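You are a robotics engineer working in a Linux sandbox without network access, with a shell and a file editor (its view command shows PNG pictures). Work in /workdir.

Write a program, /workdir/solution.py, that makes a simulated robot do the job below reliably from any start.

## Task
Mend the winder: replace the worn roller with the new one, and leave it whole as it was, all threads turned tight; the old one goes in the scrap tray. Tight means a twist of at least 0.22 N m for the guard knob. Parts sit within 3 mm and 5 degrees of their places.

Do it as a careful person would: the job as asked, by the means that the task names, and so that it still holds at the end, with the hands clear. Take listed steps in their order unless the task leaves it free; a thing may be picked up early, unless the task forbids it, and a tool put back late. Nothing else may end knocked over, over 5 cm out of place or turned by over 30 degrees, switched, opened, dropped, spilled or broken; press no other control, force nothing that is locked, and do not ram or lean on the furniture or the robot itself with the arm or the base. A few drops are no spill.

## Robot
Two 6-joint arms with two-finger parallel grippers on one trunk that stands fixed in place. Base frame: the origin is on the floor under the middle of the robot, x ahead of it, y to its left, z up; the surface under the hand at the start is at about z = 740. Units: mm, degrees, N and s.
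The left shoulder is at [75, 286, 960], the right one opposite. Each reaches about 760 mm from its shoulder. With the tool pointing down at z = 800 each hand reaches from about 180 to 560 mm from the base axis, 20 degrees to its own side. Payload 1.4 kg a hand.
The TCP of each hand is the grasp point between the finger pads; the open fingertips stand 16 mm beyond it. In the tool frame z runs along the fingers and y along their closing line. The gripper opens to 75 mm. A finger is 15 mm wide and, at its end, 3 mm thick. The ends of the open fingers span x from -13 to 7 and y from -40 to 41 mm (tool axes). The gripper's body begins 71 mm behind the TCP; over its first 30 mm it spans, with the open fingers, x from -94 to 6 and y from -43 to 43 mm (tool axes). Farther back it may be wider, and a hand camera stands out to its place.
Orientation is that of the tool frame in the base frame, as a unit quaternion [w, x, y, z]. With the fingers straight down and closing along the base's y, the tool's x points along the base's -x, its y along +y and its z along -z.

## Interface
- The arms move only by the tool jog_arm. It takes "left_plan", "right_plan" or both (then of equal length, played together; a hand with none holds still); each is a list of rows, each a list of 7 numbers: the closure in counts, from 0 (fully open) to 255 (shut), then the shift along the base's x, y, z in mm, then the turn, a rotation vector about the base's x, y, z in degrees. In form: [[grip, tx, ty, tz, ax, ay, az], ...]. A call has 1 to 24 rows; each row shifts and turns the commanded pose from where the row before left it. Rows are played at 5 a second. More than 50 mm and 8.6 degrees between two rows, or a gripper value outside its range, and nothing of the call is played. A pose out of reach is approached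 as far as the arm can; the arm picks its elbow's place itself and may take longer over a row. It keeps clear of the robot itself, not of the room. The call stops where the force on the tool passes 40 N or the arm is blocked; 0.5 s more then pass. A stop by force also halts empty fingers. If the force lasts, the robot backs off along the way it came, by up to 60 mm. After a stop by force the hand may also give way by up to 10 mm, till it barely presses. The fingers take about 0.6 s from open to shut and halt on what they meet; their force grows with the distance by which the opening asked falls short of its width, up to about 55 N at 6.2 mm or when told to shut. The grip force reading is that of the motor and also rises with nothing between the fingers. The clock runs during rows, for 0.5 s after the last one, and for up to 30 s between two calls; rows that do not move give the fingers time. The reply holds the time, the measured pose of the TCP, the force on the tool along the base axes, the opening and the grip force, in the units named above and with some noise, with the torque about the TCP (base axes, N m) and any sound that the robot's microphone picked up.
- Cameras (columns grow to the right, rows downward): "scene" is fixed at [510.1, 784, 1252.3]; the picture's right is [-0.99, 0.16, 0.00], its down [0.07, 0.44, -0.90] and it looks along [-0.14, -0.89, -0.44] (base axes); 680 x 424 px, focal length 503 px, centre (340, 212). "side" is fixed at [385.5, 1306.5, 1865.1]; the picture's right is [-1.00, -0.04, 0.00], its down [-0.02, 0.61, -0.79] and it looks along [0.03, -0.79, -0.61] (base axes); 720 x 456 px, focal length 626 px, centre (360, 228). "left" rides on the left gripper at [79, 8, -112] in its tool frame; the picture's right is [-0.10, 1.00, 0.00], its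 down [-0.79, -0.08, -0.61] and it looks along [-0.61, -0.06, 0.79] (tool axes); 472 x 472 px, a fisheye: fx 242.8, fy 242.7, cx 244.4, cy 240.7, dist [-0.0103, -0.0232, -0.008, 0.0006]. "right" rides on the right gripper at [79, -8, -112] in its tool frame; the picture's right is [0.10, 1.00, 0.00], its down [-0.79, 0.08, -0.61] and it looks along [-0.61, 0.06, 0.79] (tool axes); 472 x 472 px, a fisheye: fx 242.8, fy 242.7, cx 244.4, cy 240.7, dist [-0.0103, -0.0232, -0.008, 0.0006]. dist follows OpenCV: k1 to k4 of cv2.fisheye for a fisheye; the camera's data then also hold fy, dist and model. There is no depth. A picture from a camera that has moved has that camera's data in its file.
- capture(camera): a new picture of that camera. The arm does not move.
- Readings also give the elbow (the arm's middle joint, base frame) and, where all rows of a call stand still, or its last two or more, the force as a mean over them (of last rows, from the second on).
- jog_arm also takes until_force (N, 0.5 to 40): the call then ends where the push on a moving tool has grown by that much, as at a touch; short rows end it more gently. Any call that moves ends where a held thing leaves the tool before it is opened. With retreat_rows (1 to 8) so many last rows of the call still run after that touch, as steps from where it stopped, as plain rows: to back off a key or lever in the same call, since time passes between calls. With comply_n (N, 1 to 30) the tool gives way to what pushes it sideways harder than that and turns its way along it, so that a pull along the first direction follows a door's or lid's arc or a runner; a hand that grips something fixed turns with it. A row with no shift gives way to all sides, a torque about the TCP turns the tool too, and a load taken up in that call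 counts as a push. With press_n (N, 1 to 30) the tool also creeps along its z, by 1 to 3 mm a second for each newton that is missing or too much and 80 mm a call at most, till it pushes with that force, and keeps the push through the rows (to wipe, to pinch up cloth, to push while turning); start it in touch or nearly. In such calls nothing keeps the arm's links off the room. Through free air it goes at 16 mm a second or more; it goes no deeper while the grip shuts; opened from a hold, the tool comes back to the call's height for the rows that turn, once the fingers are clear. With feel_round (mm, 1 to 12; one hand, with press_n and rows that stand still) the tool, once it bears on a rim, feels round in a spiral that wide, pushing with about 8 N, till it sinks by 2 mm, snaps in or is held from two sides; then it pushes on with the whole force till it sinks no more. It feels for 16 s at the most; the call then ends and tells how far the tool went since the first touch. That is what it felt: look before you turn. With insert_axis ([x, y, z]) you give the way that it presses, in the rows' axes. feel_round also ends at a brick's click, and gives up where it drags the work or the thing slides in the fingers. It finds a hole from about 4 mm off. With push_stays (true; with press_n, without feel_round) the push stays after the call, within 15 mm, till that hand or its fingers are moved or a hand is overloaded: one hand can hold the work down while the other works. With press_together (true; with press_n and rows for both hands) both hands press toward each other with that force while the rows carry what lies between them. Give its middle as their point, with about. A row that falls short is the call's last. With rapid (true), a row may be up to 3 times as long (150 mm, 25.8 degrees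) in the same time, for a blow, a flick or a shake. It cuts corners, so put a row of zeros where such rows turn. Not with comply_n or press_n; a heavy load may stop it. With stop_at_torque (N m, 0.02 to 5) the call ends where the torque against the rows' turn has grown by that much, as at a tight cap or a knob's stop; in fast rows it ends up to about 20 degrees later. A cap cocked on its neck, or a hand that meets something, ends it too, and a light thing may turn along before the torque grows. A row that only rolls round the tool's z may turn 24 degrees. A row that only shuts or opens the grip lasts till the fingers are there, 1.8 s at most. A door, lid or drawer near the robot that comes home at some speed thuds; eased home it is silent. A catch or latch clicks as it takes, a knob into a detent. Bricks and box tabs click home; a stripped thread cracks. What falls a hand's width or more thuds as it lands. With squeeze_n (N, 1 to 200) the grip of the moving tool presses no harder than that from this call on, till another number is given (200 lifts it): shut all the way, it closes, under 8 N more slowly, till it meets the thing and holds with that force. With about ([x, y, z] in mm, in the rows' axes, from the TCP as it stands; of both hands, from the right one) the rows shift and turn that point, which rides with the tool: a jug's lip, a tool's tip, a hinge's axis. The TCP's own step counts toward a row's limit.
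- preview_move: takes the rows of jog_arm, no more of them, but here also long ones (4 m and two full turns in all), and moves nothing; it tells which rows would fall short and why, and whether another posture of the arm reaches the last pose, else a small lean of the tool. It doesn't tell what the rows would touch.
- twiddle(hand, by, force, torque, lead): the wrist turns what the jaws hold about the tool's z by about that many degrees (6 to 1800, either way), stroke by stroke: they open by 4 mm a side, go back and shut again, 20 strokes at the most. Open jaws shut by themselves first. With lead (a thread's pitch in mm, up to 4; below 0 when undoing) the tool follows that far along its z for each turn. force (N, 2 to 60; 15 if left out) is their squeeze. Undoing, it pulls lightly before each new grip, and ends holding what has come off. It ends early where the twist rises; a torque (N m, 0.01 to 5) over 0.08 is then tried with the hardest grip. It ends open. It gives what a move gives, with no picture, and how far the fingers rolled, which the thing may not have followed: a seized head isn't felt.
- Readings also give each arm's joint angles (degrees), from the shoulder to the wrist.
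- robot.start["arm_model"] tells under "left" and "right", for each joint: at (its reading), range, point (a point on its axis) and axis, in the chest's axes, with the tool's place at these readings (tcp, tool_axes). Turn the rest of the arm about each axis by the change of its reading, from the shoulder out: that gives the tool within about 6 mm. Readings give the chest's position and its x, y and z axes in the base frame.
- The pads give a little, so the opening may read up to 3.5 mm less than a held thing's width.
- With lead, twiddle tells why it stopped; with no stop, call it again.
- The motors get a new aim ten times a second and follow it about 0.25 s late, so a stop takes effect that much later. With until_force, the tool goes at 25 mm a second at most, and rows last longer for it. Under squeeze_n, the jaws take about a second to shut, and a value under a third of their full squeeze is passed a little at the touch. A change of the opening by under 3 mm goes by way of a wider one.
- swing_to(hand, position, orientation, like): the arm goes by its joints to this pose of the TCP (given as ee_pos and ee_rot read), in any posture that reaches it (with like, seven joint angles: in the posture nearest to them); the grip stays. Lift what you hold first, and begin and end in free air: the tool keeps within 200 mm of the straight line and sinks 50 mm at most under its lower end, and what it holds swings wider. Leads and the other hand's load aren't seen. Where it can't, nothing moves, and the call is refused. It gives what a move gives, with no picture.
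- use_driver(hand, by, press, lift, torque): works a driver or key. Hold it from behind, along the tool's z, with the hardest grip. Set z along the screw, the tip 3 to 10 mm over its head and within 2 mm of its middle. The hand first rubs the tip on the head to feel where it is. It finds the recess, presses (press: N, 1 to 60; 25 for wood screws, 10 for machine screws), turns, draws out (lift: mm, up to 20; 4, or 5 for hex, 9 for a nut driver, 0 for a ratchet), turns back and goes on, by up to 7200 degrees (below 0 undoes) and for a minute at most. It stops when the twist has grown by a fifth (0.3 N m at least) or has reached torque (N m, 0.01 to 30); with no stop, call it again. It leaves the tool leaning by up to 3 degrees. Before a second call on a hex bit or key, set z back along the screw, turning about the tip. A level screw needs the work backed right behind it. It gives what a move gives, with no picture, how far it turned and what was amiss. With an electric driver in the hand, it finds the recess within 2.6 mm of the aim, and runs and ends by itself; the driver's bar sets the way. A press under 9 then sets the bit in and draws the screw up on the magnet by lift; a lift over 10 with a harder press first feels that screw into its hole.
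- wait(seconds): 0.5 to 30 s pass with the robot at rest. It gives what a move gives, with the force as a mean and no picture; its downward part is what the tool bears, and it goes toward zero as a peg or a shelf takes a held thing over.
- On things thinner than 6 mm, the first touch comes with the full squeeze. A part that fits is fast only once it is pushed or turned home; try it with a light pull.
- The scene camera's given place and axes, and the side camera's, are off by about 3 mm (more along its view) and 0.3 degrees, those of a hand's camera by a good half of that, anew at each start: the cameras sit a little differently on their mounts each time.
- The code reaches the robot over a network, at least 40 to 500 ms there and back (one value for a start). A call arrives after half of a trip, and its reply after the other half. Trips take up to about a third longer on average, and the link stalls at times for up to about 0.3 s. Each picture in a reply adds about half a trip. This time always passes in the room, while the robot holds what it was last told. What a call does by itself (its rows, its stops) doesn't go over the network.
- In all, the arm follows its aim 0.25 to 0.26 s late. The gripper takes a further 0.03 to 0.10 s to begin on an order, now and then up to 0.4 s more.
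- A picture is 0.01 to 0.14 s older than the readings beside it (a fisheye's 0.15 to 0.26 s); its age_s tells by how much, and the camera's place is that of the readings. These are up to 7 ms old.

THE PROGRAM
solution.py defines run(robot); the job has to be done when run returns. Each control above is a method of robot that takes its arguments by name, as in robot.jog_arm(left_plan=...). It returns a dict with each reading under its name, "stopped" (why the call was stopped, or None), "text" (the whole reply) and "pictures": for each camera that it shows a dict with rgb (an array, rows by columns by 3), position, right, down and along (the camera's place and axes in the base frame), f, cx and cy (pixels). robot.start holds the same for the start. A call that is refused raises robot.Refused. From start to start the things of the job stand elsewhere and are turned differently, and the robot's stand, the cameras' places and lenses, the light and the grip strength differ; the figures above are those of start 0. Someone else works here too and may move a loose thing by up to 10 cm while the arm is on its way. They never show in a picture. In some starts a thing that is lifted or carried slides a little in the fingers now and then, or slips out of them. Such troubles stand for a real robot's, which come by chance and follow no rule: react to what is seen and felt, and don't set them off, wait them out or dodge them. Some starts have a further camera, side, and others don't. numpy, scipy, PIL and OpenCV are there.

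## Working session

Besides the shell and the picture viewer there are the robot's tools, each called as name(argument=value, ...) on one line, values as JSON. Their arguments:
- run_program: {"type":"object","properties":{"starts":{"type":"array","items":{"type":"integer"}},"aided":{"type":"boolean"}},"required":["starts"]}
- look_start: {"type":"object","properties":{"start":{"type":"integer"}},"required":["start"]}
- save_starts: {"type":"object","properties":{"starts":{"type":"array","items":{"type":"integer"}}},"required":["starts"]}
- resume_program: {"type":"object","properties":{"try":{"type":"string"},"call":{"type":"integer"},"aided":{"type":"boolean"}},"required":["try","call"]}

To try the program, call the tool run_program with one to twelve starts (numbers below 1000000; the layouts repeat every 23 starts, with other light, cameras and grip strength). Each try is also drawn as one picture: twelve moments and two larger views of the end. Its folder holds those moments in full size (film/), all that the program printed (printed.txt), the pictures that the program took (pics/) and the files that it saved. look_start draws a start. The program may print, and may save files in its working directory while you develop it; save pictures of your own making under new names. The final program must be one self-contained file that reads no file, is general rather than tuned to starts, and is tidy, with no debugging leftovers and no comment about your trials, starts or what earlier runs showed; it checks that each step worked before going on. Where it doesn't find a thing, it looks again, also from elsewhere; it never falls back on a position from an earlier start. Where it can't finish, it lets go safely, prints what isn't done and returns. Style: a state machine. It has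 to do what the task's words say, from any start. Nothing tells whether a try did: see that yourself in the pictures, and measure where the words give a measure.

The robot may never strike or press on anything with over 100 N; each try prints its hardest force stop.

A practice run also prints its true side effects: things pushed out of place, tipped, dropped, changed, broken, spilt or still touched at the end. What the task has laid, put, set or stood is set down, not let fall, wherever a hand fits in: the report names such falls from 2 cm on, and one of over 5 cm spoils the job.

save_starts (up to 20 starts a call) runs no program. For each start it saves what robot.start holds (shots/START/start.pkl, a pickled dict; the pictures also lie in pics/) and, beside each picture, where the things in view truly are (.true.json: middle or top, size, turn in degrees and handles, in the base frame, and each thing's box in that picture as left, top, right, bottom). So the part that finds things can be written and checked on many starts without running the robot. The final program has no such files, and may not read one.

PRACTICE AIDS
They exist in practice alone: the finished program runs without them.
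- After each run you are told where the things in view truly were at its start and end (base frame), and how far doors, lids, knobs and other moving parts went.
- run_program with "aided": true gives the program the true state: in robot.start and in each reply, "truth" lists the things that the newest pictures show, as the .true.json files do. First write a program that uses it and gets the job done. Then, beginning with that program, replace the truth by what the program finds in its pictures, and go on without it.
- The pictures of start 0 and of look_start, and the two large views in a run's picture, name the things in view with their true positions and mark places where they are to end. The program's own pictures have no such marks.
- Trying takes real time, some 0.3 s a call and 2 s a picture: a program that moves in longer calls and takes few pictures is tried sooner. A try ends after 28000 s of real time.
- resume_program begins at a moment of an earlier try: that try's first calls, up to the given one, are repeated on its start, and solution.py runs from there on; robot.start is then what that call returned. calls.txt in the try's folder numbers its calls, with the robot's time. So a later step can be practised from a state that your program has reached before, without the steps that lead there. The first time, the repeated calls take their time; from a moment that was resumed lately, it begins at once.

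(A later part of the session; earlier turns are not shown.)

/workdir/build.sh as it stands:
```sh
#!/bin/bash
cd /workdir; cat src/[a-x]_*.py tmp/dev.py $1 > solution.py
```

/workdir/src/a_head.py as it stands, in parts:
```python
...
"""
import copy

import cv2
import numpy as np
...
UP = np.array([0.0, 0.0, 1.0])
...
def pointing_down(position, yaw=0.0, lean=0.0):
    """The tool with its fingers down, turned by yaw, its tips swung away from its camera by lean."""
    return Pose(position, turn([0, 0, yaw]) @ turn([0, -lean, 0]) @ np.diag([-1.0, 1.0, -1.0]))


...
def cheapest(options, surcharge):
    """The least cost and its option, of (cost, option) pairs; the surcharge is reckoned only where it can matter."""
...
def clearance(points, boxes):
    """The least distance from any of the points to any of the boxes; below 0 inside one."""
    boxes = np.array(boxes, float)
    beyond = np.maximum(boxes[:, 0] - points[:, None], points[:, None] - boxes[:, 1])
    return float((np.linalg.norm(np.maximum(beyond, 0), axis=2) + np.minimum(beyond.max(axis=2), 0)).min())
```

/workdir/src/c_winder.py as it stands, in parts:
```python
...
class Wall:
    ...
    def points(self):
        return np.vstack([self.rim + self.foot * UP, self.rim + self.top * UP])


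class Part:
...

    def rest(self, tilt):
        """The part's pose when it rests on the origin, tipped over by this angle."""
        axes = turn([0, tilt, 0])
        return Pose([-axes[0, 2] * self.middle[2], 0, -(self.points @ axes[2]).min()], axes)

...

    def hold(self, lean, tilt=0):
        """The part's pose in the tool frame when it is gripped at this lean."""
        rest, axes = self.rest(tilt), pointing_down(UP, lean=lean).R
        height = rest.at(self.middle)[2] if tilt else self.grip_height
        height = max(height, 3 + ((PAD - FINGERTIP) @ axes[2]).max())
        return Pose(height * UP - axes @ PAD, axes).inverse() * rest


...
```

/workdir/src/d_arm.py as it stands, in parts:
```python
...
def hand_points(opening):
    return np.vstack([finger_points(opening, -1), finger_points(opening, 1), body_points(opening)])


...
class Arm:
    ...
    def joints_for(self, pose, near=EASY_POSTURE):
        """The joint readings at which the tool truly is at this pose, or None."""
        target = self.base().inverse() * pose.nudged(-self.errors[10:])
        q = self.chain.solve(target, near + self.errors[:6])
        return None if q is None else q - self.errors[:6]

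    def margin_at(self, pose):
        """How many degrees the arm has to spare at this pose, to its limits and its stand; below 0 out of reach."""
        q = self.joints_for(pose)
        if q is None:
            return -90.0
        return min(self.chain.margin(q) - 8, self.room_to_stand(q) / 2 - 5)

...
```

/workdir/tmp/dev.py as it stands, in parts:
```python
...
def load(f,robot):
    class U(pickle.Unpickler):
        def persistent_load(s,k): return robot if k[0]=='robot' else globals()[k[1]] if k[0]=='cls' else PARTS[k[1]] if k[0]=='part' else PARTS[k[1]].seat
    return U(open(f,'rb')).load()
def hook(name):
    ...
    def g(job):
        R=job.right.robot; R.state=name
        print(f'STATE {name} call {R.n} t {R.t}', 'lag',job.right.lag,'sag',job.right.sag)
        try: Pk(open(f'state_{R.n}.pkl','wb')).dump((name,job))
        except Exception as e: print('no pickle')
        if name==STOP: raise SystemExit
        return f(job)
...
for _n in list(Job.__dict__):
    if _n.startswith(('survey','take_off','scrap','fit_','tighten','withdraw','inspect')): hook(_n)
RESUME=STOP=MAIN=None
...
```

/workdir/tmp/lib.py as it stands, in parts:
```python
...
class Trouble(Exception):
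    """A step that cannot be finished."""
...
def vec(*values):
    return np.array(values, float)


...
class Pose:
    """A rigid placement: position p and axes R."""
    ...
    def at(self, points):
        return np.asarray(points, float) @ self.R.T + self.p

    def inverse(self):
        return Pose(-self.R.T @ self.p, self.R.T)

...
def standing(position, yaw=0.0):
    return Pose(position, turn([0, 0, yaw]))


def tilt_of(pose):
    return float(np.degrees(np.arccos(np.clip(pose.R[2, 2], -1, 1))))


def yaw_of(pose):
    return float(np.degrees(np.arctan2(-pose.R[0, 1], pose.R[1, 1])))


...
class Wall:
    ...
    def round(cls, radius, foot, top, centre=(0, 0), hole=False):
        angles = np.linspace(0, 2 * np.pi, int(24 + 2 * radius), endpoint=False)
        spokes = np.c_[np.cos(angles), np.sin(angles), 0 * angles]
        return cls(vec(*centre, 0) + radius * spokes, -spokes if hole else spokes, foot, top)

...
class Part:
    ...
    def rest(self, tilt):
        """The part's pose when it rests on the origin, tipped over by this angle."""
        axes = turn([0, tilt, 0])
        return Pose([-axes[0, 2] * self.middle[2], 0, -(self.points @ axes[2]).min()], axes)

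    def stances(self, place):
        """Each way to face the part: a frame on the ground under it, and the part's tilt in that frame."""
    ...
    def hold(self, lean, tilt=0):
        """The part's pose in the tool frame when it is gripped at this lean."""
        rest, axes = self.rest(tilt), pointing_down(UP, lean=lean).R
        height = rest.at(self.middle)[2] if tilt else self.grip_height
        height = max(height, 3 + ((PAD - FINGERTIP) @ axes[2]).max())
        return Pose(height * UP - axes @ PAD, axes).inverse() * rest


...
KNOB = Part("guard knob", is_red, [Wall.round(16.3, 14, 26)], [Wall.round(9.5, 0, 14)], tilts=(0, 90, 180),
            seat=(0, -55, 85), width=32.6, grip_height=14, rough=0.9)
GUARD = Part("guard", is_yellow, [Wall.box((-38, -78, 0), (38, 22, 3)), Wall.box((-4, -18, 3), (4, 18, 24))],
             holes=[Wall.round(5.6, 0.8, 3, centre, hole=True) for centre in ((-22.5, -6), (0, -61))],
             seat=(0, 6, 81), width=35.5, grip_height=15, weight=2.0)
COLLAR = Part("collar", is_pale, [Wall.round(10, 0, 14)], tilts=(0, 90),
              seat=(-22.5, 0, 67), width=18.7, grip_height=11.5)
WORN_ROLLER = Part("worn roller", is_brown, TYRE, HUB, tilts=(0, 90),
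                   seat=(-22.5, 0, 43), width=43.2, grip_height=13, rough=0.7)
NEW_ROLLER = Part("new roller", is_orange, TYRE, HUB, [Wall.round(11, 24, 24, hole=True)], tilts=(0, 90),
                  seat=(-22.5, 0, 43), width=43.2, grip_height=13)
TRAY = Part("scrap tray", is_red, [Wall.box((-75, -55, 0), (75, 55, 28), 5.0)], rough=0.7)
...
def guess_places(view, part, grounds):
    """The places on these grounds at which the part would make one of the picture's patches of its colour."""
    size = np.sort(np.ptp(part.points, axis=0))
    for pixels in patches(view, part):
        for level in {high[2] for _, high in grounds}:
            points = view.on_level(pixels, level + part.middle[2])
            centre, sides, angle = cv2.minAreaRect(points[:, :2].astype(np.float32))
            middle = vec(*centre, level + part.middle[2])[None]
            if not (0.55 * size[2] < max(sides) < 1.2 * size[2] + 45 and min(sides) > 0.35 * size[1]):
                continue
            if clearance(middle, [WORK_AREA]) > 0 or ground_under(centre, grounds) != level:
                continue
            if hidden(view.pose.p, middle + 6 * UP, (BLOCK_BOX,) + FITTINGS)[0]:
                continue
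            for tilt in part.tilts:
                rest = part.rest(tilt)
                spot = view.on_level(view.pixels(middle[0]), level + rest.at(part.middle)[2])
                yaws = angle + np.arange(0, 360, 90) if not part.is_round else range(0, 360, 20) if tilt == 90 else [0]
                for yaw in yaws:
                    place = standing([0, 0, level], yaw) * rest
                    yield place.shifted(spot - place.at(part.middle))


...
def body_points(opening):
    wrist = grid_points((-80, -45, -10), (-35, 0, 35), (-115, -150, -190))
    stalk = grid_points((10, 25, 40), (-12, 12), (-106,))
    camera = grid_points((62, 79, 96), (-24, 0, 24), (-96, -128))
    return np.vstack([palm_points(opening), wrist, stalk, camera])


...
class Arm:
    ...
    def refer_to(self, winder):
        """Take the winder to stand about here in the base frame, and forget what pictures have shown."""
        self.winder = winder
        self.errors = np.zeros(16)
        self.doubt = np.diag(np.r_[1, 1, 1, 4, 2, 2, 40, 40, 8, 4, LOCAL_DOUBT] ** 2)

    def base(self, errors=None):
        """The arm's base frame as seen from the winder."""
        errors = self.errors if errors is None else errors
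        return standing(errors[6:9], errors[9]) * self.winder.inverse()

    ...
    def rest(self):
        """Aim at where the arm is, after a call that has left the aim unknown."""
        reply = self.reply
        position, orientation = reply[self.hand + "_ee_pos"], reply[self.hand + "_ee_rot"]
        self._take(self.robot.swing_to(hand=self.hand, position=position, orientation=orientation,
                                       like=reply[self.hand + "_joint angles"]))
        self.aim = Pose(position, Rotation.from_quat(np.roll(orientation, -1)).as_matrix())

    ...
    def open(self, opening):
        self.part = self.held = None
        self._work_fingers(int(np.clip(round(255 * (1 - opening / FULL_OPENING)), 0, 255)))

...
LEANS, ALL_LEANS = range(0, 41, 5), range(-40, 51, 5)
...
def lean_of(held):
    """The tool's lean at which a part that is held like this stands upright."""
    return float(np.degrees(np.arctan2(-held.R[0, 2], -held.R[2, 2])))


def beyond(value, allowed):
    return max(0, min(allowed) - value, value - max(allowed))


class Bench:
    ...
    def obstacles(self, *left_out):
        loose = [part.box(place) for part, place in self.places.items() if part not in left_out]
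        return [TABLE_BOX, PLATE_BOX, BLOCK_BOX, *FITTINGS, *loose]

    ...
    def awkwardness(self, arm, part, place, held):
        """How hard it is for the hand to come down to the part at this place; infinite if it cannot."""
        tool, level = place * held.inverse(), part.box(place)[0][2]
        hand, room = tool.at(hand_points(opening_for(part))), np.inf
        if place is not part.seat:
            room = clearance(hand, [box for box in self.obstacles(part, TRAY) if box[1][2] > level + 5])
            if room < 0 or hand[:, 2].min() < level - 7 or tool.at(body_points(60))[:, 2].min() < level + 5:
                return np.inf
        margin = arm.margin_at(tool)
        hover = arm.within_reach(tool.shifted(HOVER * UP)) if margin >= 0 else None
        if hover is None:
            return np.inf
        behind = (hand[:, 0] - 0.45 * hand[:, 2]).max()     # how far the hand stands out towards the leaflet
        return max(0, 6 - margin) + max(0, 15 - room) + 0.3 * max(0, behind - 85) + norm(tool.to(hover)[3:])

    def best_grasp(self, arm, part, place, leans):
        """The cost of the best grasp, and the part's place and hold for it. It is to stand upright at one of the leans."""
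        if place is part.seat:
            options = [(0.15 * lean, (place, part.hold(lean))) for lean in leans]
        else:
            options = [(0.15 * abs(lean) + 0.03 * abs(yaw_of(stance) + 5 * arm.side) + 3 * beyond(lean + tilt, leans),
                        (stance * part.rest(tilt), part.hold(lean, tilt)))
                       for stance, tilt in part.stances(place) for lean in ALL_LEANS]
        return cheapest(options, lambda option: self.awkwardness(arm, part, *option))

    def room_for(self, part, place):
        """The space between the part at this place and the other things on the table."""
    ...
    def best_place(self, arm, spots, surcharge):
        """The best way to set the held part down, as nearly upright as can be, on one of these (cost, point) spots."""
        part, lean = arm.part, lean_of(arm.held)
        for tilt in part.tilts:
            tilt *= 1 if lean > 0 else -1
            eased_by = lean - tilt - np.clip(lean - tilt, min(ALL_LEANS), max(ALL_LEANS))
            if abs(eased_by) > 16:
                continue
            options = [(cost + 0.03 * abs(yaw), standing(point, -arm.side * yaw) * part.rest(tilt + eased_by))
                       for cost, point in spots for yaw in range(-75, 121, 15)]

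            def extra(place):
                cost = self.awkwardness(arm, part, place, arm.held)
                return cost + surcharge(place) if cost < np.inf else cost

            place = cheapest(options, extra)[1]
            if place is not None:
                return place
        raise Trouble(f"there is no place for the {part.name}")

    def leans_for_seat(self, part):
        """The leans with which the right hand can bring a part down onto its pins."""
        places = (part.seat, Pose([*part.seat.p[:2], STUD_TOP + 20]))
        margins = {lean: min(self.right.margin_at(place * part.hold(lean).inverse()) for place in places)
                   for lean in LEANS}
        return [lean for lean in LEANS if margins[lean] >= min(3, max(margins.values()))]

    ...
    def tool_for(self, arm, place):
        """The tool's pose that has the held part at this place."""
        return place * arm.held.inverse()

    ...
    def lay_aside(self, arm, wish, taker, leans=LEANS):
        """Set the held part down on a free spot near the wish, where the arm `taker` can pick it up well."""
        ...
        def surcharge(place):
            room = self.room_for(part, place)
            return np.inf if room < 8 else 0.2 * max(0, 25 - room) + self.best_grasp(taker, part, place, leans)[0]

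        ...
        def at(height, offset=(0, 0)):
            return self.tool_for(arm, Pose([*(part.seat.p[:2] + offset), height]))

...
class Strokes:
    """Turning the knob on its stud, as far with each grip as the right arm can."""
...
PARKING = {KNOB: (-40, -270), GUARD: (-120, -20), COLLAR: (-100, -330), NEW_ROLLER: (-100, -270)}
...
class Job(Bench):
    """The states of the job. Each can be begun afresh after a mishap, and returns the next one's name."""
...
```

```bash
cd /workdir && wc -l src/*.py && cat src/[a-x]_*.py > tmp/lib.py && cd tmp && cat > p1.py <<'E'
from lg import *
import json,glob,time,sys
class Rob:
    def __init__(s,st): s.start=st
    def swing_to(s,**k): return s.start
def things(s):
    T={}
    for f in glob.glob(f'../shots/{s}/pics/*.true.json'):
        for t in json.load(open(f))['things']:
            if 'centre' in t: T[t['name']]=t
    return T
def job_for(s):
    st=pickle.load(open(f'../shots/{s}/start.pkl','rb')); T=things(s)
    O=(np.array(T['worn roller']['centre'])+T['idler wheel']['centre'])/2; O[2]=740
    J=Job(Rob(st))
    for a in (J.left,J.right): a.refer_to(Pose(O))
    J.places[TRAY]=Pose([0,290,0]); J.places[NEW_ROLLER]=Pose(np.array(T['roller']['centre'])-O-(0,0,12))
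    return J,O
class Done(Exception): pass
def aside(J,arm,part,wish,taker,leans=LEANS):
    out=[]
    def stop(arm,place): out.append(place); raise Done
    J.carry_over=stop
    try: J.lay_aside(arm,wish,taker,leans)
    except Done: pass
    J.places[part]=out[0]; t=J.tool_for(arm,out[0]); arm.part=None
    return f'{out[0].p[:2].round().astype(int)}y{yaw_of(t):.0f}'+(f't{tilt_of(out[0]):.0f}' if tilt_of(out[0])>1 else '')
def grab(J,part,arms,leans):
    for arm in arms:
        c,g=J.best_grasp(arm,part,J.places[part],leans)
        if g:
            arm.part,arm.held=part,g[1]; del J.places[part]
            return arm,f'{arm.hand[0]}:y{yaw_of(g[0]*g[1].inverse()):.0f}l{lean_of(g[1]):.0f}c{c:.0f}'
    raise Trouble('no grasp '+part.name)
def fetch(J,part,leans):
    o=''
    for _ in range(6):
        arm,t=grab(J,part,(J.right,J.left),leans); o+=t
        if arm is J.right and beyond(lean_of(arm.held),leans)<4: arm.part=None; return o
        o+='>'+aside(J,arm,part,PARKING[part],J.right,leans)+'>'
        p=J.places[part]; tilt=90*round(tilt_of(p)/90); st=part.stances(p)[0][0]
        J.places[part]=standing([*st.p[:2],0],yaw_of(st))*part.rest(tilt)
    return o+' FAIL'
if __name__=='__main__':
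  import builtins; P=print
  for s in range(23):
    J,O=job_for(s); t0=time.time(); o=[f'{s} {O[:2].astype(int)} {J.places[NEW_ROLLER].p[:2].astype(int)}']
    builtins.print=lambda *a,**k:None
    try:
        S=Strokes(J.right); o.append(f'S{S.low},{S.high},{S.lean}')
        J.right.part,J.right.held=KNOB,KNOB.hold(S.lean); del J.places[KNOB]
        o.append('K'+aside(J,J.right,KNOB,PARKING[KNOB],J.right))
        for part in (GUARD,COLLAR,WORN_ROLLER):
            a,t=grab(J,part,(J.right,),J.leans_for_seat(part))
            o.append(part.name[0].upper()+t[4:]+aside(J,a,part,PARKING.get(part,J.right.base().at([350,0,0])[:2]),J.left if part is WORN_ROLLER else J.right))
        a,t=grab(J,WORN_ROLLER,(J.left,),LEANS); p=J.best_place(a,[(0,vec(0,290,4))],lambda p:0); o.append(t+f' tray y{yaw_of(p):.0f} t{tilt_of(p):.0f}'); a.part=None
        for part in (NEW_ROLLER,COLLAR,GUARD): o.append(fetch(J,part,J.leans_for_seat(part))); J.places[part]=part.seat
        o.append(fetch(J,KNOB,[S.lean]))
    except Trouble as e: o.append('!!'+str(e))
    builtins.print=P
    print(*o,f'{time.time()-t0:.1f}s',sep='|')
E
OMP_NUM_THREADS=1 python3 p1.py
```

```text
  124 src/a_head.py
  159 src/b_view.py
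  270 src/c_winder.py
  343 src/d_arm.py
  342 src/e_bench.py
  329 src/f_job.py
 1567 total
0 [435 -50] [ -46 -284]|S-60,120,0|K[  20 -270]y-0|G0l5c1[-120  -80]y-0|C0l-0c0[-100 -390]y-0|W0l-0c0[-120   40]y90|l:y-0l10c2 tray y-0 t0|r:y15l-0c0|r:y-0l-0c0|r:y-0l10c2|r:y-0l-0c0|4.5s
1 [ 485 -100] [ -73 -341]|S-60,120,0|K[ -40 -270]y-0|G0l5c1[-120  -80]y-0|C0l-0c0[  20 -330]y-0|W0l-0c0[-120  100]y90|l:y-0l15c2 tray y-0 t0|r:y-0l-0c0|r:y-0l-0c0|r:y-0l10c2|r:y-0l-0c0|4.2s
2 [ 435 -100] [ -57 -288]|S-60,120,0|K[  20 -270]y-0|G0l-0c0[-120 -140]y-0|C0l-0c0[-100 -390]y-0|W0l-0c0[-120  100]y90|l:y-90l-0c3 tray y-0 t0|r:y-0l-0c0|r:y-0l-0c0|r:y-0l5c1|r:y-0l-0c0|3.5s
3 [ 435 -150] [  44 -326]|S-60,120,0|K[ -40 -270]y-0|G0l-0c0[-120 -140]y-0|C0l-0c0[-100 -330]y-0|W0l-0c0[-120  160]y75|l:y-90l-0c3 tray y-0 t0|r:y-0l10c2|r:y-0l-0c0|r:y-0l5c1|r:y-0l-0c0|1.7s
4 [ 485 -100] [97 69]|S-60,120,0|K[ -40 -270]y-0|G0l5c1[-120  -80]y-0|C0l-0c0[-100 -330]y-0|W0l-0c0[-120  100]y90|l:y-0l15c2 tray y-0 t0|r:y-0l25c14|r:y-0l-0c0|r:y-0l10c2|r:y-0l-0c0|2.3s
5 [ 485 -100] [ -34 -310]|S-60,120,0|K[  20 -270]y-0|G0l5c1[-120  -80]y-0|C0l-0c0[-100 -390]y-0|W0l-0c0[-120  100]y90|l:y-0l15c2 tray y-0 t0|r:y30l-0c1|r:y-0l-0c0|r:y-0l10c2|r:y-0l-0c0|3.2s
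6 [ 485 -150] [-131 -277]|S-60,120,0|K[ -40 -270]y-0|G0l5c1[-120  -80]y-0|C0l-0c0[-100 -330]y-30|W0l-0c0[-120  160]y75|l:y-0l15c2 tray y-0 t0|r:y-45l-0c2|r:y-0l-0c0|r:y-0l10c2|r:y-0l-0c0|1.8s
7 [ 485 -150] [ -32 -275]|S-60,120,0|K[  20 -330]y-0|G0l5c1[-120  -80]y-0|C0l-0c0[-100 -330]y-15|W0l-0c0[-120  160]y75|l:y-0l15c2 tray y-0 t0|r:y-30l-0c1|r:y-0l-0c0|r:y-0l10c2|r:y-0l-0c0|2.5s
8 [385 -50] [-119   62]|S-60,120,0|K[ -40 -270]y-0|G0l-0c0[  20 -330]y-0|C0l-0c0[-100 -330]y-0|W0l-0c0[-120  -20]y90|l:y-90l-0c3 tray y-0 t0|r:y90l-0c3|r:y45l-0c1|r:y-0l-0c0|r:y-0l-0c0|3.6s
9 [435   0] [  -4 -280]|S-60,120,0|K[-100 -270]y-0|G0l10c2[-120  -20]y-0|C0l5c1[-100 -330]y-0|W0l5c1[-120  100]y90|l:y-90l-0c3 tray y-0 t0|r:y-0l5c1|r:y-0l5c1|r:y-0l10c2|r:y-0l-0c0|10.2s
10 [435   0] [  46 -257]|S-60,120,0|K[ -40 -270]y-0|G0l10c2[-120  -20]y-0|C0l5c1[-100 -330]y-0|W0l5c1[-120  100]y90|l:y-90l-0c3 tray y-0 t0|r:y-0l10c2|r:y-0l5c1|r:y-0l10c2|r:y-0l-0c0|10.4s
11 [485 -50] [  86 -335]|S-60,120,5|K[ -40 -270]y-0|G0l10c2[-120  -20]y-0|C0l5c1[-100 -330]y-0|W0l5c1[-120  100]y90|l:y-0l15c2 tray y-0 t0|r:y-0l25c7|r:y-0l5c1|r:y-0l10c2|r:y-0l5c1|5.1s
12 [485 -50] [  93 -284]|S-60,120,5|K[ -40 -270]y-0|G0l10c2[-120  -20]y-0|C0l5c1[-100 -330]y-0|W0l5c1[-120  100]y90|l:y-0l15c2 tray y-0 t0|r:y-0l25c9|r:y-0l5c1|r:y-0l10c2|r:y-0l5c1|4.9s
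13 [435   0] [  61 -311]|S-60,120,0|K[ -40 -270]y-0|G0l10c2[-120  -20]y-0|C0l5c1[-100 -330]y-0|W0l5c1[-120  100]y90|l:y-90l-0c3 tray y-0 t0|r:y-0l20c3|r:y-0l5c1|r:y-0l10c2|r:y-0l-0c0|10.4s
14 [485 -50] [ 98 -35]|S-60,120,5|K[ -40 -270]y-0|G0l10c2[-120  -20]y-0|C0l5c1[-100 -330]y-0|W0l5c1[-120  100]y90|l:y-0l15c2 tray y-0 t0|!!no grasp new roller|5.9s
15 [ 485 -100] [ -81 -362]|S-60,120,0|K[ -40 -270]y-0|G0l5c1[-120  -80]y-0|C0l-0c0[  20 -330]y-0|W0l-0c0[-120  100]y90|l:y-0l15c2 tray y-0 t0|r:y-0l-0c0|r:y-0l-0c0|r:y-0l10c2|r:y-0l-0c0|4.2s
16 [435 -50] [-101 -152]|S-60,120,0|K[ -40 -270]y-0|G0l5c1[-120  -20]y-0|C0l-0c0[-100 -330]y-0|W0l-0c0[-120  100]y90|l:y-90l-0c3 tray y-0 t0|r:y-0l-0c1|r:y-0l-0c0|r:y-0l10c2|r:y-0l-0c0|3.8s
17 [ 485 -150] [-142 -144]|S-60,120,0|K[ -40 -270]y-0|G0l5c1[-120  -20]y-0|C0l-0c0[-100 -330]y-0|W0l-0c0[-120  160]y75|l:y-0l15c2 tray y-0 t0|r:y-60l-0c2|r:y-0l-0c0|r:y-0l10c2|r:y-0l-0c0|1.6s
18 [ 485 -150] [ -88 -282]|S-60,120,0|K[ -40 -270]y-0|G0l5c1[-120  -80]y-0|C0l-0c0[-100 -390]y-0|W0l-0c0[-120  160]y75|l:y-0l15c2 tray y-0 t0|r:y15l10c2|r:y-0l-0c0|r:y-0l10c2|r:y-0l-0c0|2.2s
19 [ 485 -100] [ -76 -279]|S-60,120,0|K[  20 -270]y-0|G0l5c1[-120  -80]y-0|C0l-0c0[-100 -390]y-0|W0l-0c0[-120  100]y90|l:y-0l15c2 tray y-0 t0|r:y-0l-0c0|r:y-0l-0c0|r:y-0l10c2|r:y-0l-0c0|3.4s
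20 [435 -50] [   3 -335]|S-60,120,0|K[ -40 -270]y15|G0l5c1[-120  -80]y-0|C0l-0c0[-100 -330]y-0|W0l-0c0[-120   40]y90|l:y-0l10c2 tray y-0 t0|r:y-0l-0c0|r:y-0l-0c0|r:y-0l10c2|r:y-0l-0c0|3.9s
21 [ 385 -150] [-136   -5]|S-60,120,0|K[ -40 -270]y-0|G0l-0c0[  20 -330]y-0|C0l-0c0[-100 -330]y-0|W0l-0c0[-120  160]y75|l:y-90l-0c3 tray y-0 t0|r:y75l-0c5|r:y45l-0c1|r:y-0l-0c0|r:y-0l-0c0|2.5s
22 [ 435 -150] [-138 -157]|S-60,120,0|K[ -40 -270]y-0|G0l-0c0[-100 -330]y-0|C0l-0c0[ -40 -330]y-0|W0l-0c0[-120  160]y75|l:y-90l-0c3 tray y-0 t0|r:y15l-0c0|r:y-0l-0c0|r:y-0l-0c0|r:y-0l-0c0|3.6s
```

```bash
cd /workdir/tmp && cat > p2.py <<'E'
from p1 import *
J,O=job_for(14); part=NEW_ROLLER
for p in (KNOB,GUARD,COLLAR,WORN_ROLLER): del J.places[p]
print(J.right.chain.limits.T)
pl=J.places[part]
for arm in (J.right,J.left):
  print(arm.hand,'margin/room/body')
  for yaw in range(-120,121,15):
    row=[]
    for lean in range(0,51,5):
        tool=standing(pl.p,yaw)*part.hold(lean).inverse(); hand=tool.at(hand_points(60))
        m=arm.margin_at(tool); room=clearance(hand,[b for b in J.obstacles(part,TRAY) if b[1][2]>5])
        row.append(f'{m:4.0f}/{room:3.0f}' if m>-30 else '    .   ')
    if any('.' not in r for r in row): print(f'{yaw:4d}',*row)
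arm=J.right
for lean in (20,30,40): print(lean,arm.joints_for(standing(pl.p,15)*part.hold(lean).inverse()))
for yaw in (0,30,60,90): print(yaw,arm.joints_for(standing([-120,100,0],yaw)*part.hold(5).inverse()),J.awkwardness(arm,part,standing([-120,100,0],yaw),part.hold(5)))
E
python3 p2.py
```

```text
[[-148.  -88.    2.  -88.    2. -118.]
 [ 173.  118.  175.   88.  178.  118.]]
right margin/room/body
-120  -30/ -8     .        .        .        .        .        .        .        .        .        .   
 -45     .        .        .        .        .        .        .      19/ -7   25/-10   29/-14   31/-14
 -30     .        .        .        .        .      24/ -6   34/ -3   41/ -4   46/-10   42/-14   38/-14
 -15     .        .        .        .      19/ -2   36/ -6   46/ -1   49/ -4   52/-10   51/-14   47/-14
   0     .        .        .        .      27/ -4   43/ -6   49/ -2   52/ -2   55/-10   56/-14   57/-17
  15     .        .        .        .      30/ -4   45/ -4   50/ -2   54/ -4   56/-10   58/-14   59/-14
  30     .        .        .        .      30/ -3   45/ -7   50/-11   54/-15   56/-18   58/-14   58/-14
  45     .        .        .        .      26/-12   43/ -9   49/ -6   52/ -8   55/ -8   56/ -9   57/-10
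  60     .        .        .        .      18/ -4   36/ -4   45/ -8   49/ -8   51/-11   50/-11   47/-12
  75     .        .        .        .        .      24/ -5   33/ -8   41/-13   46/-13   42/-11   37/-12
  90     .        .        .        .        .        .        .      18/ -4   24/ -4   28/ -5   31/ -8
left margin/room/body
 -75     .        .        .        .        .        .        .        .        .        .      29/-14
 -60     .        .        .        .        .        .        .        .      15/-10   35/-14   39/-14
 -45     .        .        .        .        .        .        .        .      28/-10   39/-14   42/-14
 -30     .        .        .        .        .        .        .        .      29/-10   39/-14   43/-14
 -15     .        .        .        .        .        .        .        .      19/-10   36/-14   40/-14
   0     .        .        .        .        .        .        .        .        .      16/-14   33/-17
20 [22.56 72.63 39.83 47.7  92.58  7.11]
30 [23.01 60.06 67.61 22.57 94.    6.95]
40 [23.49 53.9  84.81  1.59 95.44  6.52]
0 [46.49 58.2  67.7  50.65 93.62 46.38] 9.897633203095154
30 [47.86 59.65 64.87 50.71 91.53 17.8 ] inf
60 [ 49.47  59.84  64.52  50.72  89.09 -10.49] inf
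90 [ 50.94  58.68  66.76  50.66  86.85 -38.95] 0.12489990139126483
```

```bash
cd /workdir && python3 - <<'E'
s=open('src/c_winder.py').read()
s=s.replace('''    def hold(self, lean, tilt=0):
        """The part's pose in the tool frame when it is gripped at this lean."""
        rest, axes = self.rest(tilt), pointing_down(UP, lean=lean).R
        height = rest.at(self.middle)[2] if tilt else self.grip_height
''','''    def hold(self, lean, tilt=0, higher=0):
        """The part's pose in the tool frame when it is gripped at this lean, and so much higher than is best."""
        rest, axes = self.rest(tilt), pointing_down(UP, lean=lean).R
        height = rest.at(self.middle)[2] if tilt else min(self.grip_height + higher, self.points[:, 2].max() - 1)
''')
open('src/c_winder.py','w').write(s)
s=open('src/e_bench.py').read()
s=s.replace('''            options = [(0.15 * abs(lean) + 0.03 * abs(yaw_of(stance) + 5 * arm.side) + 3 * beyond(lean + tilt, leans),
                        (stance * part.rest(tilt), part.hold(lean, tilt)))
                       for stance, tilt in part.stances(place) for lean in ALL_LEANS]
        return cheapest(options, lambda option: self.awkwardness(arm, part, *option))
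''','''            options = [(0.15 * abs(lean) + 0.03 * abs(yaw_of(stance) + 5 * arm.side) + 3 * beyond(lean + tilt, leans)
                        + 0.8 * higher, (stance * part.rest(tilt), part.hold(lean, tilt, higher)))
                       for stance, tilt in part.stances(place) for lean in ALL_LEANS
                       for higher in ((0,) if tilt else (0, 10))]
        return cheapest(options, lambda option: self.awkwardness(arm, part, *option))
''')
s=s.replace('''        return max(0, 6 - margin) + max(0, 15 - room) + 0.3''','''        return max(0, 6 - margin) + 0.1 * max(0, 15 - room) ** 2 + 0.3''')
open('src/e_bench.py','w').write(s)
s=open('src/c_winder.py').read()
s=s.replace('''    def rest(self, tilt):
''','''    @functools.cache
    def rest(self, tilt):
''').replace('''    def hold(self, lean''','''    @functools.cache
    def hold(self, lean''')
open('src/c_winder.py','w').write(s)
s=open('src/a_head.py').read()
s=s.replace("import copy\n","import copy\nimport functools\n")
open('src/a_head.py','w').write(s)
E
cat src/[a-x]_*.py > tmp/lib.py; cd tmp; cat > p3.py <<'E'
from p1 import *
import builtins
for s in (14,4,12):
    J,O=job_for(s); t0=time.time()
    for p in (KNOB,GUARD,COLLAR,WORN_ROLLER): del J.places[p]
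    c,g=J.best_grasp(J.right,NEW_ROLLER,J.places[NEW_ROLLER],J.leans_for_seat(NEW_ROLLER)); t=g[0]*g[1].inverse()
    print(s,c,t.p,yaw_of(t),lean_of(g[1]),clearance(t.at(hand_points(60)),J.obstacles(NEW_ROLLER)[2:]),J.leans_for_seat(NEW_ROLLER),time.time()-t0)
rng=np.random.default_rng(0)
for s in (0,7,8,12,13):
  for part,tilt in ((KNOB,180),(KNOB,90),(KNOB,90),(COLLAR,90),(NEW_ROLLER,90)):
    J,O=job_for(s); t0=time.time()
    for p in (KNOB,GUARD,COLLAR,WORN_ROLLER,NEW_ROLLER): del J.places[p]
    xy=(rng.uniform(-140,30),rng.uniform(-380,-240)); yaw=rng.uniform(0,360)
    J.places[part]=standing([*xy,0],yaw)*part.rest(tilt)
    try: r=fetch(J,part,[0] if part is KNOB else J.leans_for_seat(part))
    except Trouble as e: r='!!'+str(e)
    print(s,part.name,tilt,np.round(xy),round(yaw),r,f'{time.time()-t0:.1f}s')
E
OMP_NUM_THREADS=1 timeout 550 python3 p3.py
```

```text
14 32.63130773368832 [ 93.88 -35.    29.83] -0.0 19.999999999999996 3.1852906527746603 [5, 10, 15, 20, 25, 30, 35, 40] 0.6446764469146729
4 11.732096129582189 [92.31 69.   19.61] -0.0 25.0 11.11546787860692 [0, 5, 10, 15, 20, 25, 30, 35, 40] 0.44752979278564453
12 9.023137149368726 [  88.31 -284.     19.61] -0.0 25.0 54.15605171877831 [5, 10, 15, 20, 25, 30, 35, 40] 0.5435576438903809
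0 guard knob 180 [ -32. -342.] 15 r:y-0l-130c398>[ -86 -284]y-45t90>r:y-45l-40c129>[ -40 -270]y-75>r:y-0l-0c0 1.3s
0 guard knob 90 [-137. -266.] 329 r:y-31l50c157>[ -40 -270]y-0>r:y-0l-0c0 0.0s
0 guard knob 90 [ -37. -278.] 196 r:y16l-40c128>[ -40 -270]y-75>r:y-0l-0c0 0.0s
0 collar 90 [  19. -266.] 1 r:y1l75c112>[-106 -334]y30t90>r:y30l50c37>[-106 -334]y30t90>r:y30l50c37>[-106 -334]y30t90>r:y30l50c37>[-106 -334]y30t90>r:y30l50c37>[-106 -334]y30t90>r:y30l50c37>[-106 -334]y30t90> FAIL 8.1s
0 new roller 90 [   6. -375.] 263 r:y83l50c38>[-108 -262]y-45t90>r:y-45l50c38>[-108 -262]y-45t90>r:y-45l50c38>[-108 -262]y-45t90>r:y-45l50c38>[-108 -262]y-45t90>r:y-45l50c38>[-108 -262]y-45t90>r:y-45l50c38>[-108 -262]y-45t90> FAIL 6.0s
7 guard knob 180 [-110. -259.] 195 r:y-0l-130c398>[ -86 -316]y45t90>r:y45l-40c129>[ -40 -330]y60>r:y-0l-0c0 1.4s
7 guard knob 90 [ -89. -321.] 10 r:y10l65c206>[ -45 -270]y-0t15>r:y-0l-0c0 0.1s
7 guard knob 90 [-119. -286.] 233 r:y53l-40c129>[ -40 -330]y60>r:y-0l-0c0 0.2s
7 collar 90 [ -35. -326.] 359 r:y-1l80c122>[-105 -335]y45t90>r:y45l50c37>[-105 -335]y45t90>r:y45l50c37>[-105 -335]y45t90>r:y45l50c37>[-105 -335]y45t90>r:y45l50c37>[-105 -335]y45t90>r:y45l50c37>[-105 -335]y45t90> FAIL 7.7s
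7 new roller 90 [  27. -284.] 234 r:y-126l50c40>[-108 -338]y45t90>r:y45l50c37>[-108 -338]y45t90>r:y45l50c37>[-108 -338]y45t90>r:y45l50c37>[-108 -338]y45t90>r:y45l50c37>[-108 -338]y45t90>r:y45l50c37>[-108 -338]y45t90> FAIL 5.7s
8 guard knob 180 [ -23. -326.] 49 r:y15l-130c398>[ -30 -287]y-60t90>r:y-60l-40c129>[ -40 -270]y-45>r:y-0l-0c0 2.0s
8 guard knob 90 [ -17. -306.] 112 r:y-68l-40c134>[ -40 -270]y-45>r:y-0l-0c0 0.0s
8 guard knob 90 [ -57. -255.] 336 r:y-24l50c163>[ -40 -270]y-45>r:y-0l-0c0 0.1s
8 collar 90 [ -79. -300.] 116 r:y-64l50c38>[-107 -330]y-0t90>r:y-0l50c36>[-107 -330]y-0t90>r:y-0l50c36>[-107 -330]y-0t90>r:y-0l50c36>[-107 -330]y-0t90>r:y-0l50c36>[-107 -330]y-0t90>r:y-0l50c36>[-107 -330]y-0t90> FAIL 6.4s
8 new roller 90 [ -39. -333.] 141 r:y-39l55c59>[-100 -269]y-75t5>r:y45l-0c1 0.2s
12 guard knob 180 [  11. -348.] 224 r:y-0l-130c398>[ -95 -289]y-75t90>r:y-75l-40c130>[ -40 -270]y-75>r:y-0l-0c0 1.1s
12 guard knob 90 [-126. -263.] 283 r:y-77l50c158>[ -40 -270]y-0>r:y-0l-0c0 0.0s
12 guard knob 90 [ -99. -257.] 21 r:y21l60c193>[ -43 -270]y-0t10>r:y-0l-0c0 0.0s
12 collar 90 [ -83. -359.] 162 r:y-18l70c94>[-105 -335]y45t90>r:y45l50c37>[-105 -335]y45t90>r:y45l50c37>[-105 -335]y45t90>r:y45l50c37>[-105 -335]y45t90>r:y45l50c37>[-105 -335]y45t90>r:y45l50c37>[-105 -335]y45t90> FAIL 7.1s
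12 new roller 90 [  -5. -348.] 19 r:y19l80c122>[-106 -260]y-60t90>r:y-60l50c38>[-106 -260]y-60t90>r:y-60l50c38>[-106 -260]y-60t90>r:y-60l50c38>[-106 -260]y-60t90>r:y-60l50c38>[-106 -260]y-60t90>r:y-60l50c38>[-106 -260]y-60t90> FAIL 8.3s
13 guard knob 180 [ -71. -352.] 33 r:y15l-130c398>[ -30 -287]y-60t90>r:y-60l-40c129>[ -40 -270]y-60>r:y-0l-0c0 1.1s
13 guard knob 90 [ -41. -338.] 242 r:y62l-40c129>[ -40 -270]y-60>r:y-0l-0c0 0.0s
13 guard knob 90 [-106. -248.] 131 r:y-49l-40c129>[ -40 -270]y-60>r:y-0l-0c0 0.0s
13 collar 90 [-122. -292.] 334 r:y-26l50c37>[-106 -334]y30t90>r:y30l50c37>[-106 -334]y30t90>r:y30l50c37>[-106 -334]y30t90>r:y30l50c37>[-106 -334]y30t90>r:y30l50c37>[-106 -334]y30t90>r:y30l50c37>[-106 -334]y30t90> FAIL 6.3s
13 new roller 90 [ -65. -246.] 180 r:y-0l60c71>[-101 -269]y-45t10>r:y-0l5c1 0.1s
```

```bash
cd /workdir && python3 - <<'E'
s=open('src/e_bench.py').read()
a=s.index("        for tilt in part.tilts:\n            tilt *="); b=s.index('        raise Trouble(f"there is no place')
s=s[:a]+'''        way = 1 if lean > 0 else -1

        def extra(place):
            cost = self.awkwardness(arm, part, place, arm.held)
            return cost + surcharge(place) if cost < np.inf else cost

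        for tilt in part.tilts:
            needed = lean - way * tilt
            askew = [angle for angle in (0, 5, 10, 15) if angle <= max(0, abs(needed) - 30)
                     and beyond(needed - np.sign(needed) * angle, ALL_LEANS) < 3]
            options = [(cost + 0.03 * abs(yaw) + angle,
                        standing(point, -arm.side * yaw) * part.rest(way * tilt + np.sign(needed) * angle))
                       for cost, point in spots for yaw in range(-75, 121, 15) for angle in askew]
            place = cheapest(options, extra)[1]
            if place is not None:
                return place
'''+s[b:]
s=s.replace('''            if room < 0 or hand[:, 2].min() < level - 7 or tool.at(body_points(60))[:, 2].min() < level + 5:
                return np.inf
''','''            room = min(room, tool.at(body_points(60))[:, 2].min() - level - 3)
            if room < 0 or hand[:, 2].min() < level - 7:
                return np.inf
''')
s=s.replace("self.best_grasp(taker, part, place, leans)[0]","min(500, self.best_grasp(taker, part, place, leans)[0])")
open('src/e_bench.py','w').write(s)
E
cat src/[a-x]_*.py > tmp/lib.py; cd tmp; sed -i 's/for s in (0,7,8,12,13):/for s in (0,8,12):/' p3.py; OMP_NUM_THREADS=1 timeout 550 python3 p3.py
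cd /workdir; sed -i "s/    if _n.startswith(('survey','take_off','scrap','fit_','tighten','withdraw','inspect')): hook(_n)/    if _n in STATES: hook(_n)/; s/ 'lag',job.right.lag,'sag',job.right.sag)/)/; s/t {R.t}',)/t {R.t}')/" tmp/dev.py; grep -n "STATE \|hook(_n)" tmp/dev.py
```

```text
14 32.63130773368832 [ 93.88 -35.    29.83] -0.0 19.999999999999996 3.1852906527746603 [5, 10, 15, 20, 25, 30, 35, 40] 0.6373186111450195
4 11.732096129582189 [92.31 69.   19.61] -0.0 25.0 11.11546787860692 [0, 5, 10, 15, 20, 25, 30, 35, 40] 0.45716047286987305
12 9.023137149368726 [  88.31 -284.     19.61] -0.0 25.0 54.15605171877831 [5, 10, 15, 20, 25, 30, 35, 40] 0.5181913375854492
0 guard knob 180 [ -32. -342.] 15 r:y-0l-135c412>[ -30 -287]y-60t100>r:y-60l-40c139>[ -40 -270]y-75>r:y-0l-0c0 4.2s
0 guard knob 90 [-137. -266.] 329 r:y-31l50c168>[ -40 -270]y-0>r:y-0l-0c0 0.3s
0 guard knob 90 [ -37. -278.] 196 r:y16l-40c138>[ -40 -270]y-75>r:y-0l-0c0 0.7s
0 collar 90 [  19. -266.] 1 r:y1l75c112>[-106 -334]y30t90>r:y30l50c48>[-100 -330]y45t5>r:y-0l-0c0 3.0s
0 new roller 90 [   6. -375.] 263 r:y83l50c40>[-101 -269]y-45t5>r:y-0l-0c0 0.7s
8 guard knob 180 [-110. -259.] 195 r:y-75l-135c414>[ -26 -284]y-45t100>r:y-45l-40c139>[ -40 -270]y-45>r:y-0l-0c0 7.0s
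8 guard knob 90 [ -89. -321.] 10 r:y10l50c167>[ -40 -270]y-45>r:y-0l-0c0 0.5s
8 guard knob 90 [-119. -286.] 233 r:y53l-80c249>[ -26 -256]y45t90>r:y45l-40c139>[ -40 -270]y-45>r:y-0l-0c0 2.6s
8 collar 90 [ -35. -326.] 359 r:y-1l55c59>[-100 -329]y-75t10>r:y45l-0c1 0.4s
8 new roller 90 [  27. -284.] 234 r:y-126l50c42>[-100 -269]y-75t5>r:y45l-0c1 1.0s
12 guard knob 180 [ -23. -326.] 49 r:y-0l-135c412>[ -30 -313]y60t100>r:y60l-40c139>[ -40 -270]y-75>r:y-0l-0c0 3.8s
12 guard knob 90 [ -17. -306.] 112 r:y-68l-40c140>[ -40 -270]y-75>r:y-0l-0c0 0.5s
12 guard knob 90 [ -57. -255.] 336 r:y-24l65c209>[ -45 -270]y-0t15>r:y-0l-0c0 0.1s
12 collar 90 [ -79. -300.] 116 r:y116l50c50>[-101 -330]y-0t5>r:y-0l5c1 0.4s
12 new roller 90 [ -39. -333.] 141 r:y-39l70c103>[-106 -260]y-60t90>r:y-60l50c40>[-101 -270]y-0t5>r:y-0l5c1 2.7s
54:        print(f'STATE {name} call {R.n} t {R.t}')
61:    if _n in STATES: hook(_n)
```

```bash
cd /workdir && sed -i "s/    print('\\\\n'\*1500)/    print('-'*1600)/" tmp/dev.py && tail -2 tmp/dev.py && ./build.sh tmp/empty.py && cat > sum.sh <<'E'
#!/bin/bash
# one line a state change or mishap, for the runs with this number
cd /workdir; for d in runs/$1_*; do echo "== $d $(grep -c '^STATE' $d/printed.txt) states: $(grep -E '^END' $d/printed.txt)"; grep -vE '^(  |STATE|END|---|$)' $d/printed.txt | cut -c1-${2:-260}; done
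E
chmod +x sum.sh
```

```text
    pickle.dump(LOG,open('log.pkl','wb')); pickle.dump(MOVES,open('moves.pkl','wb')); pickle.dump(CALLS,open('calls.pkl','wb')); pickle.dump(PLAYS,open('plays.pkl','wb'))
    print('-'*1600)
```

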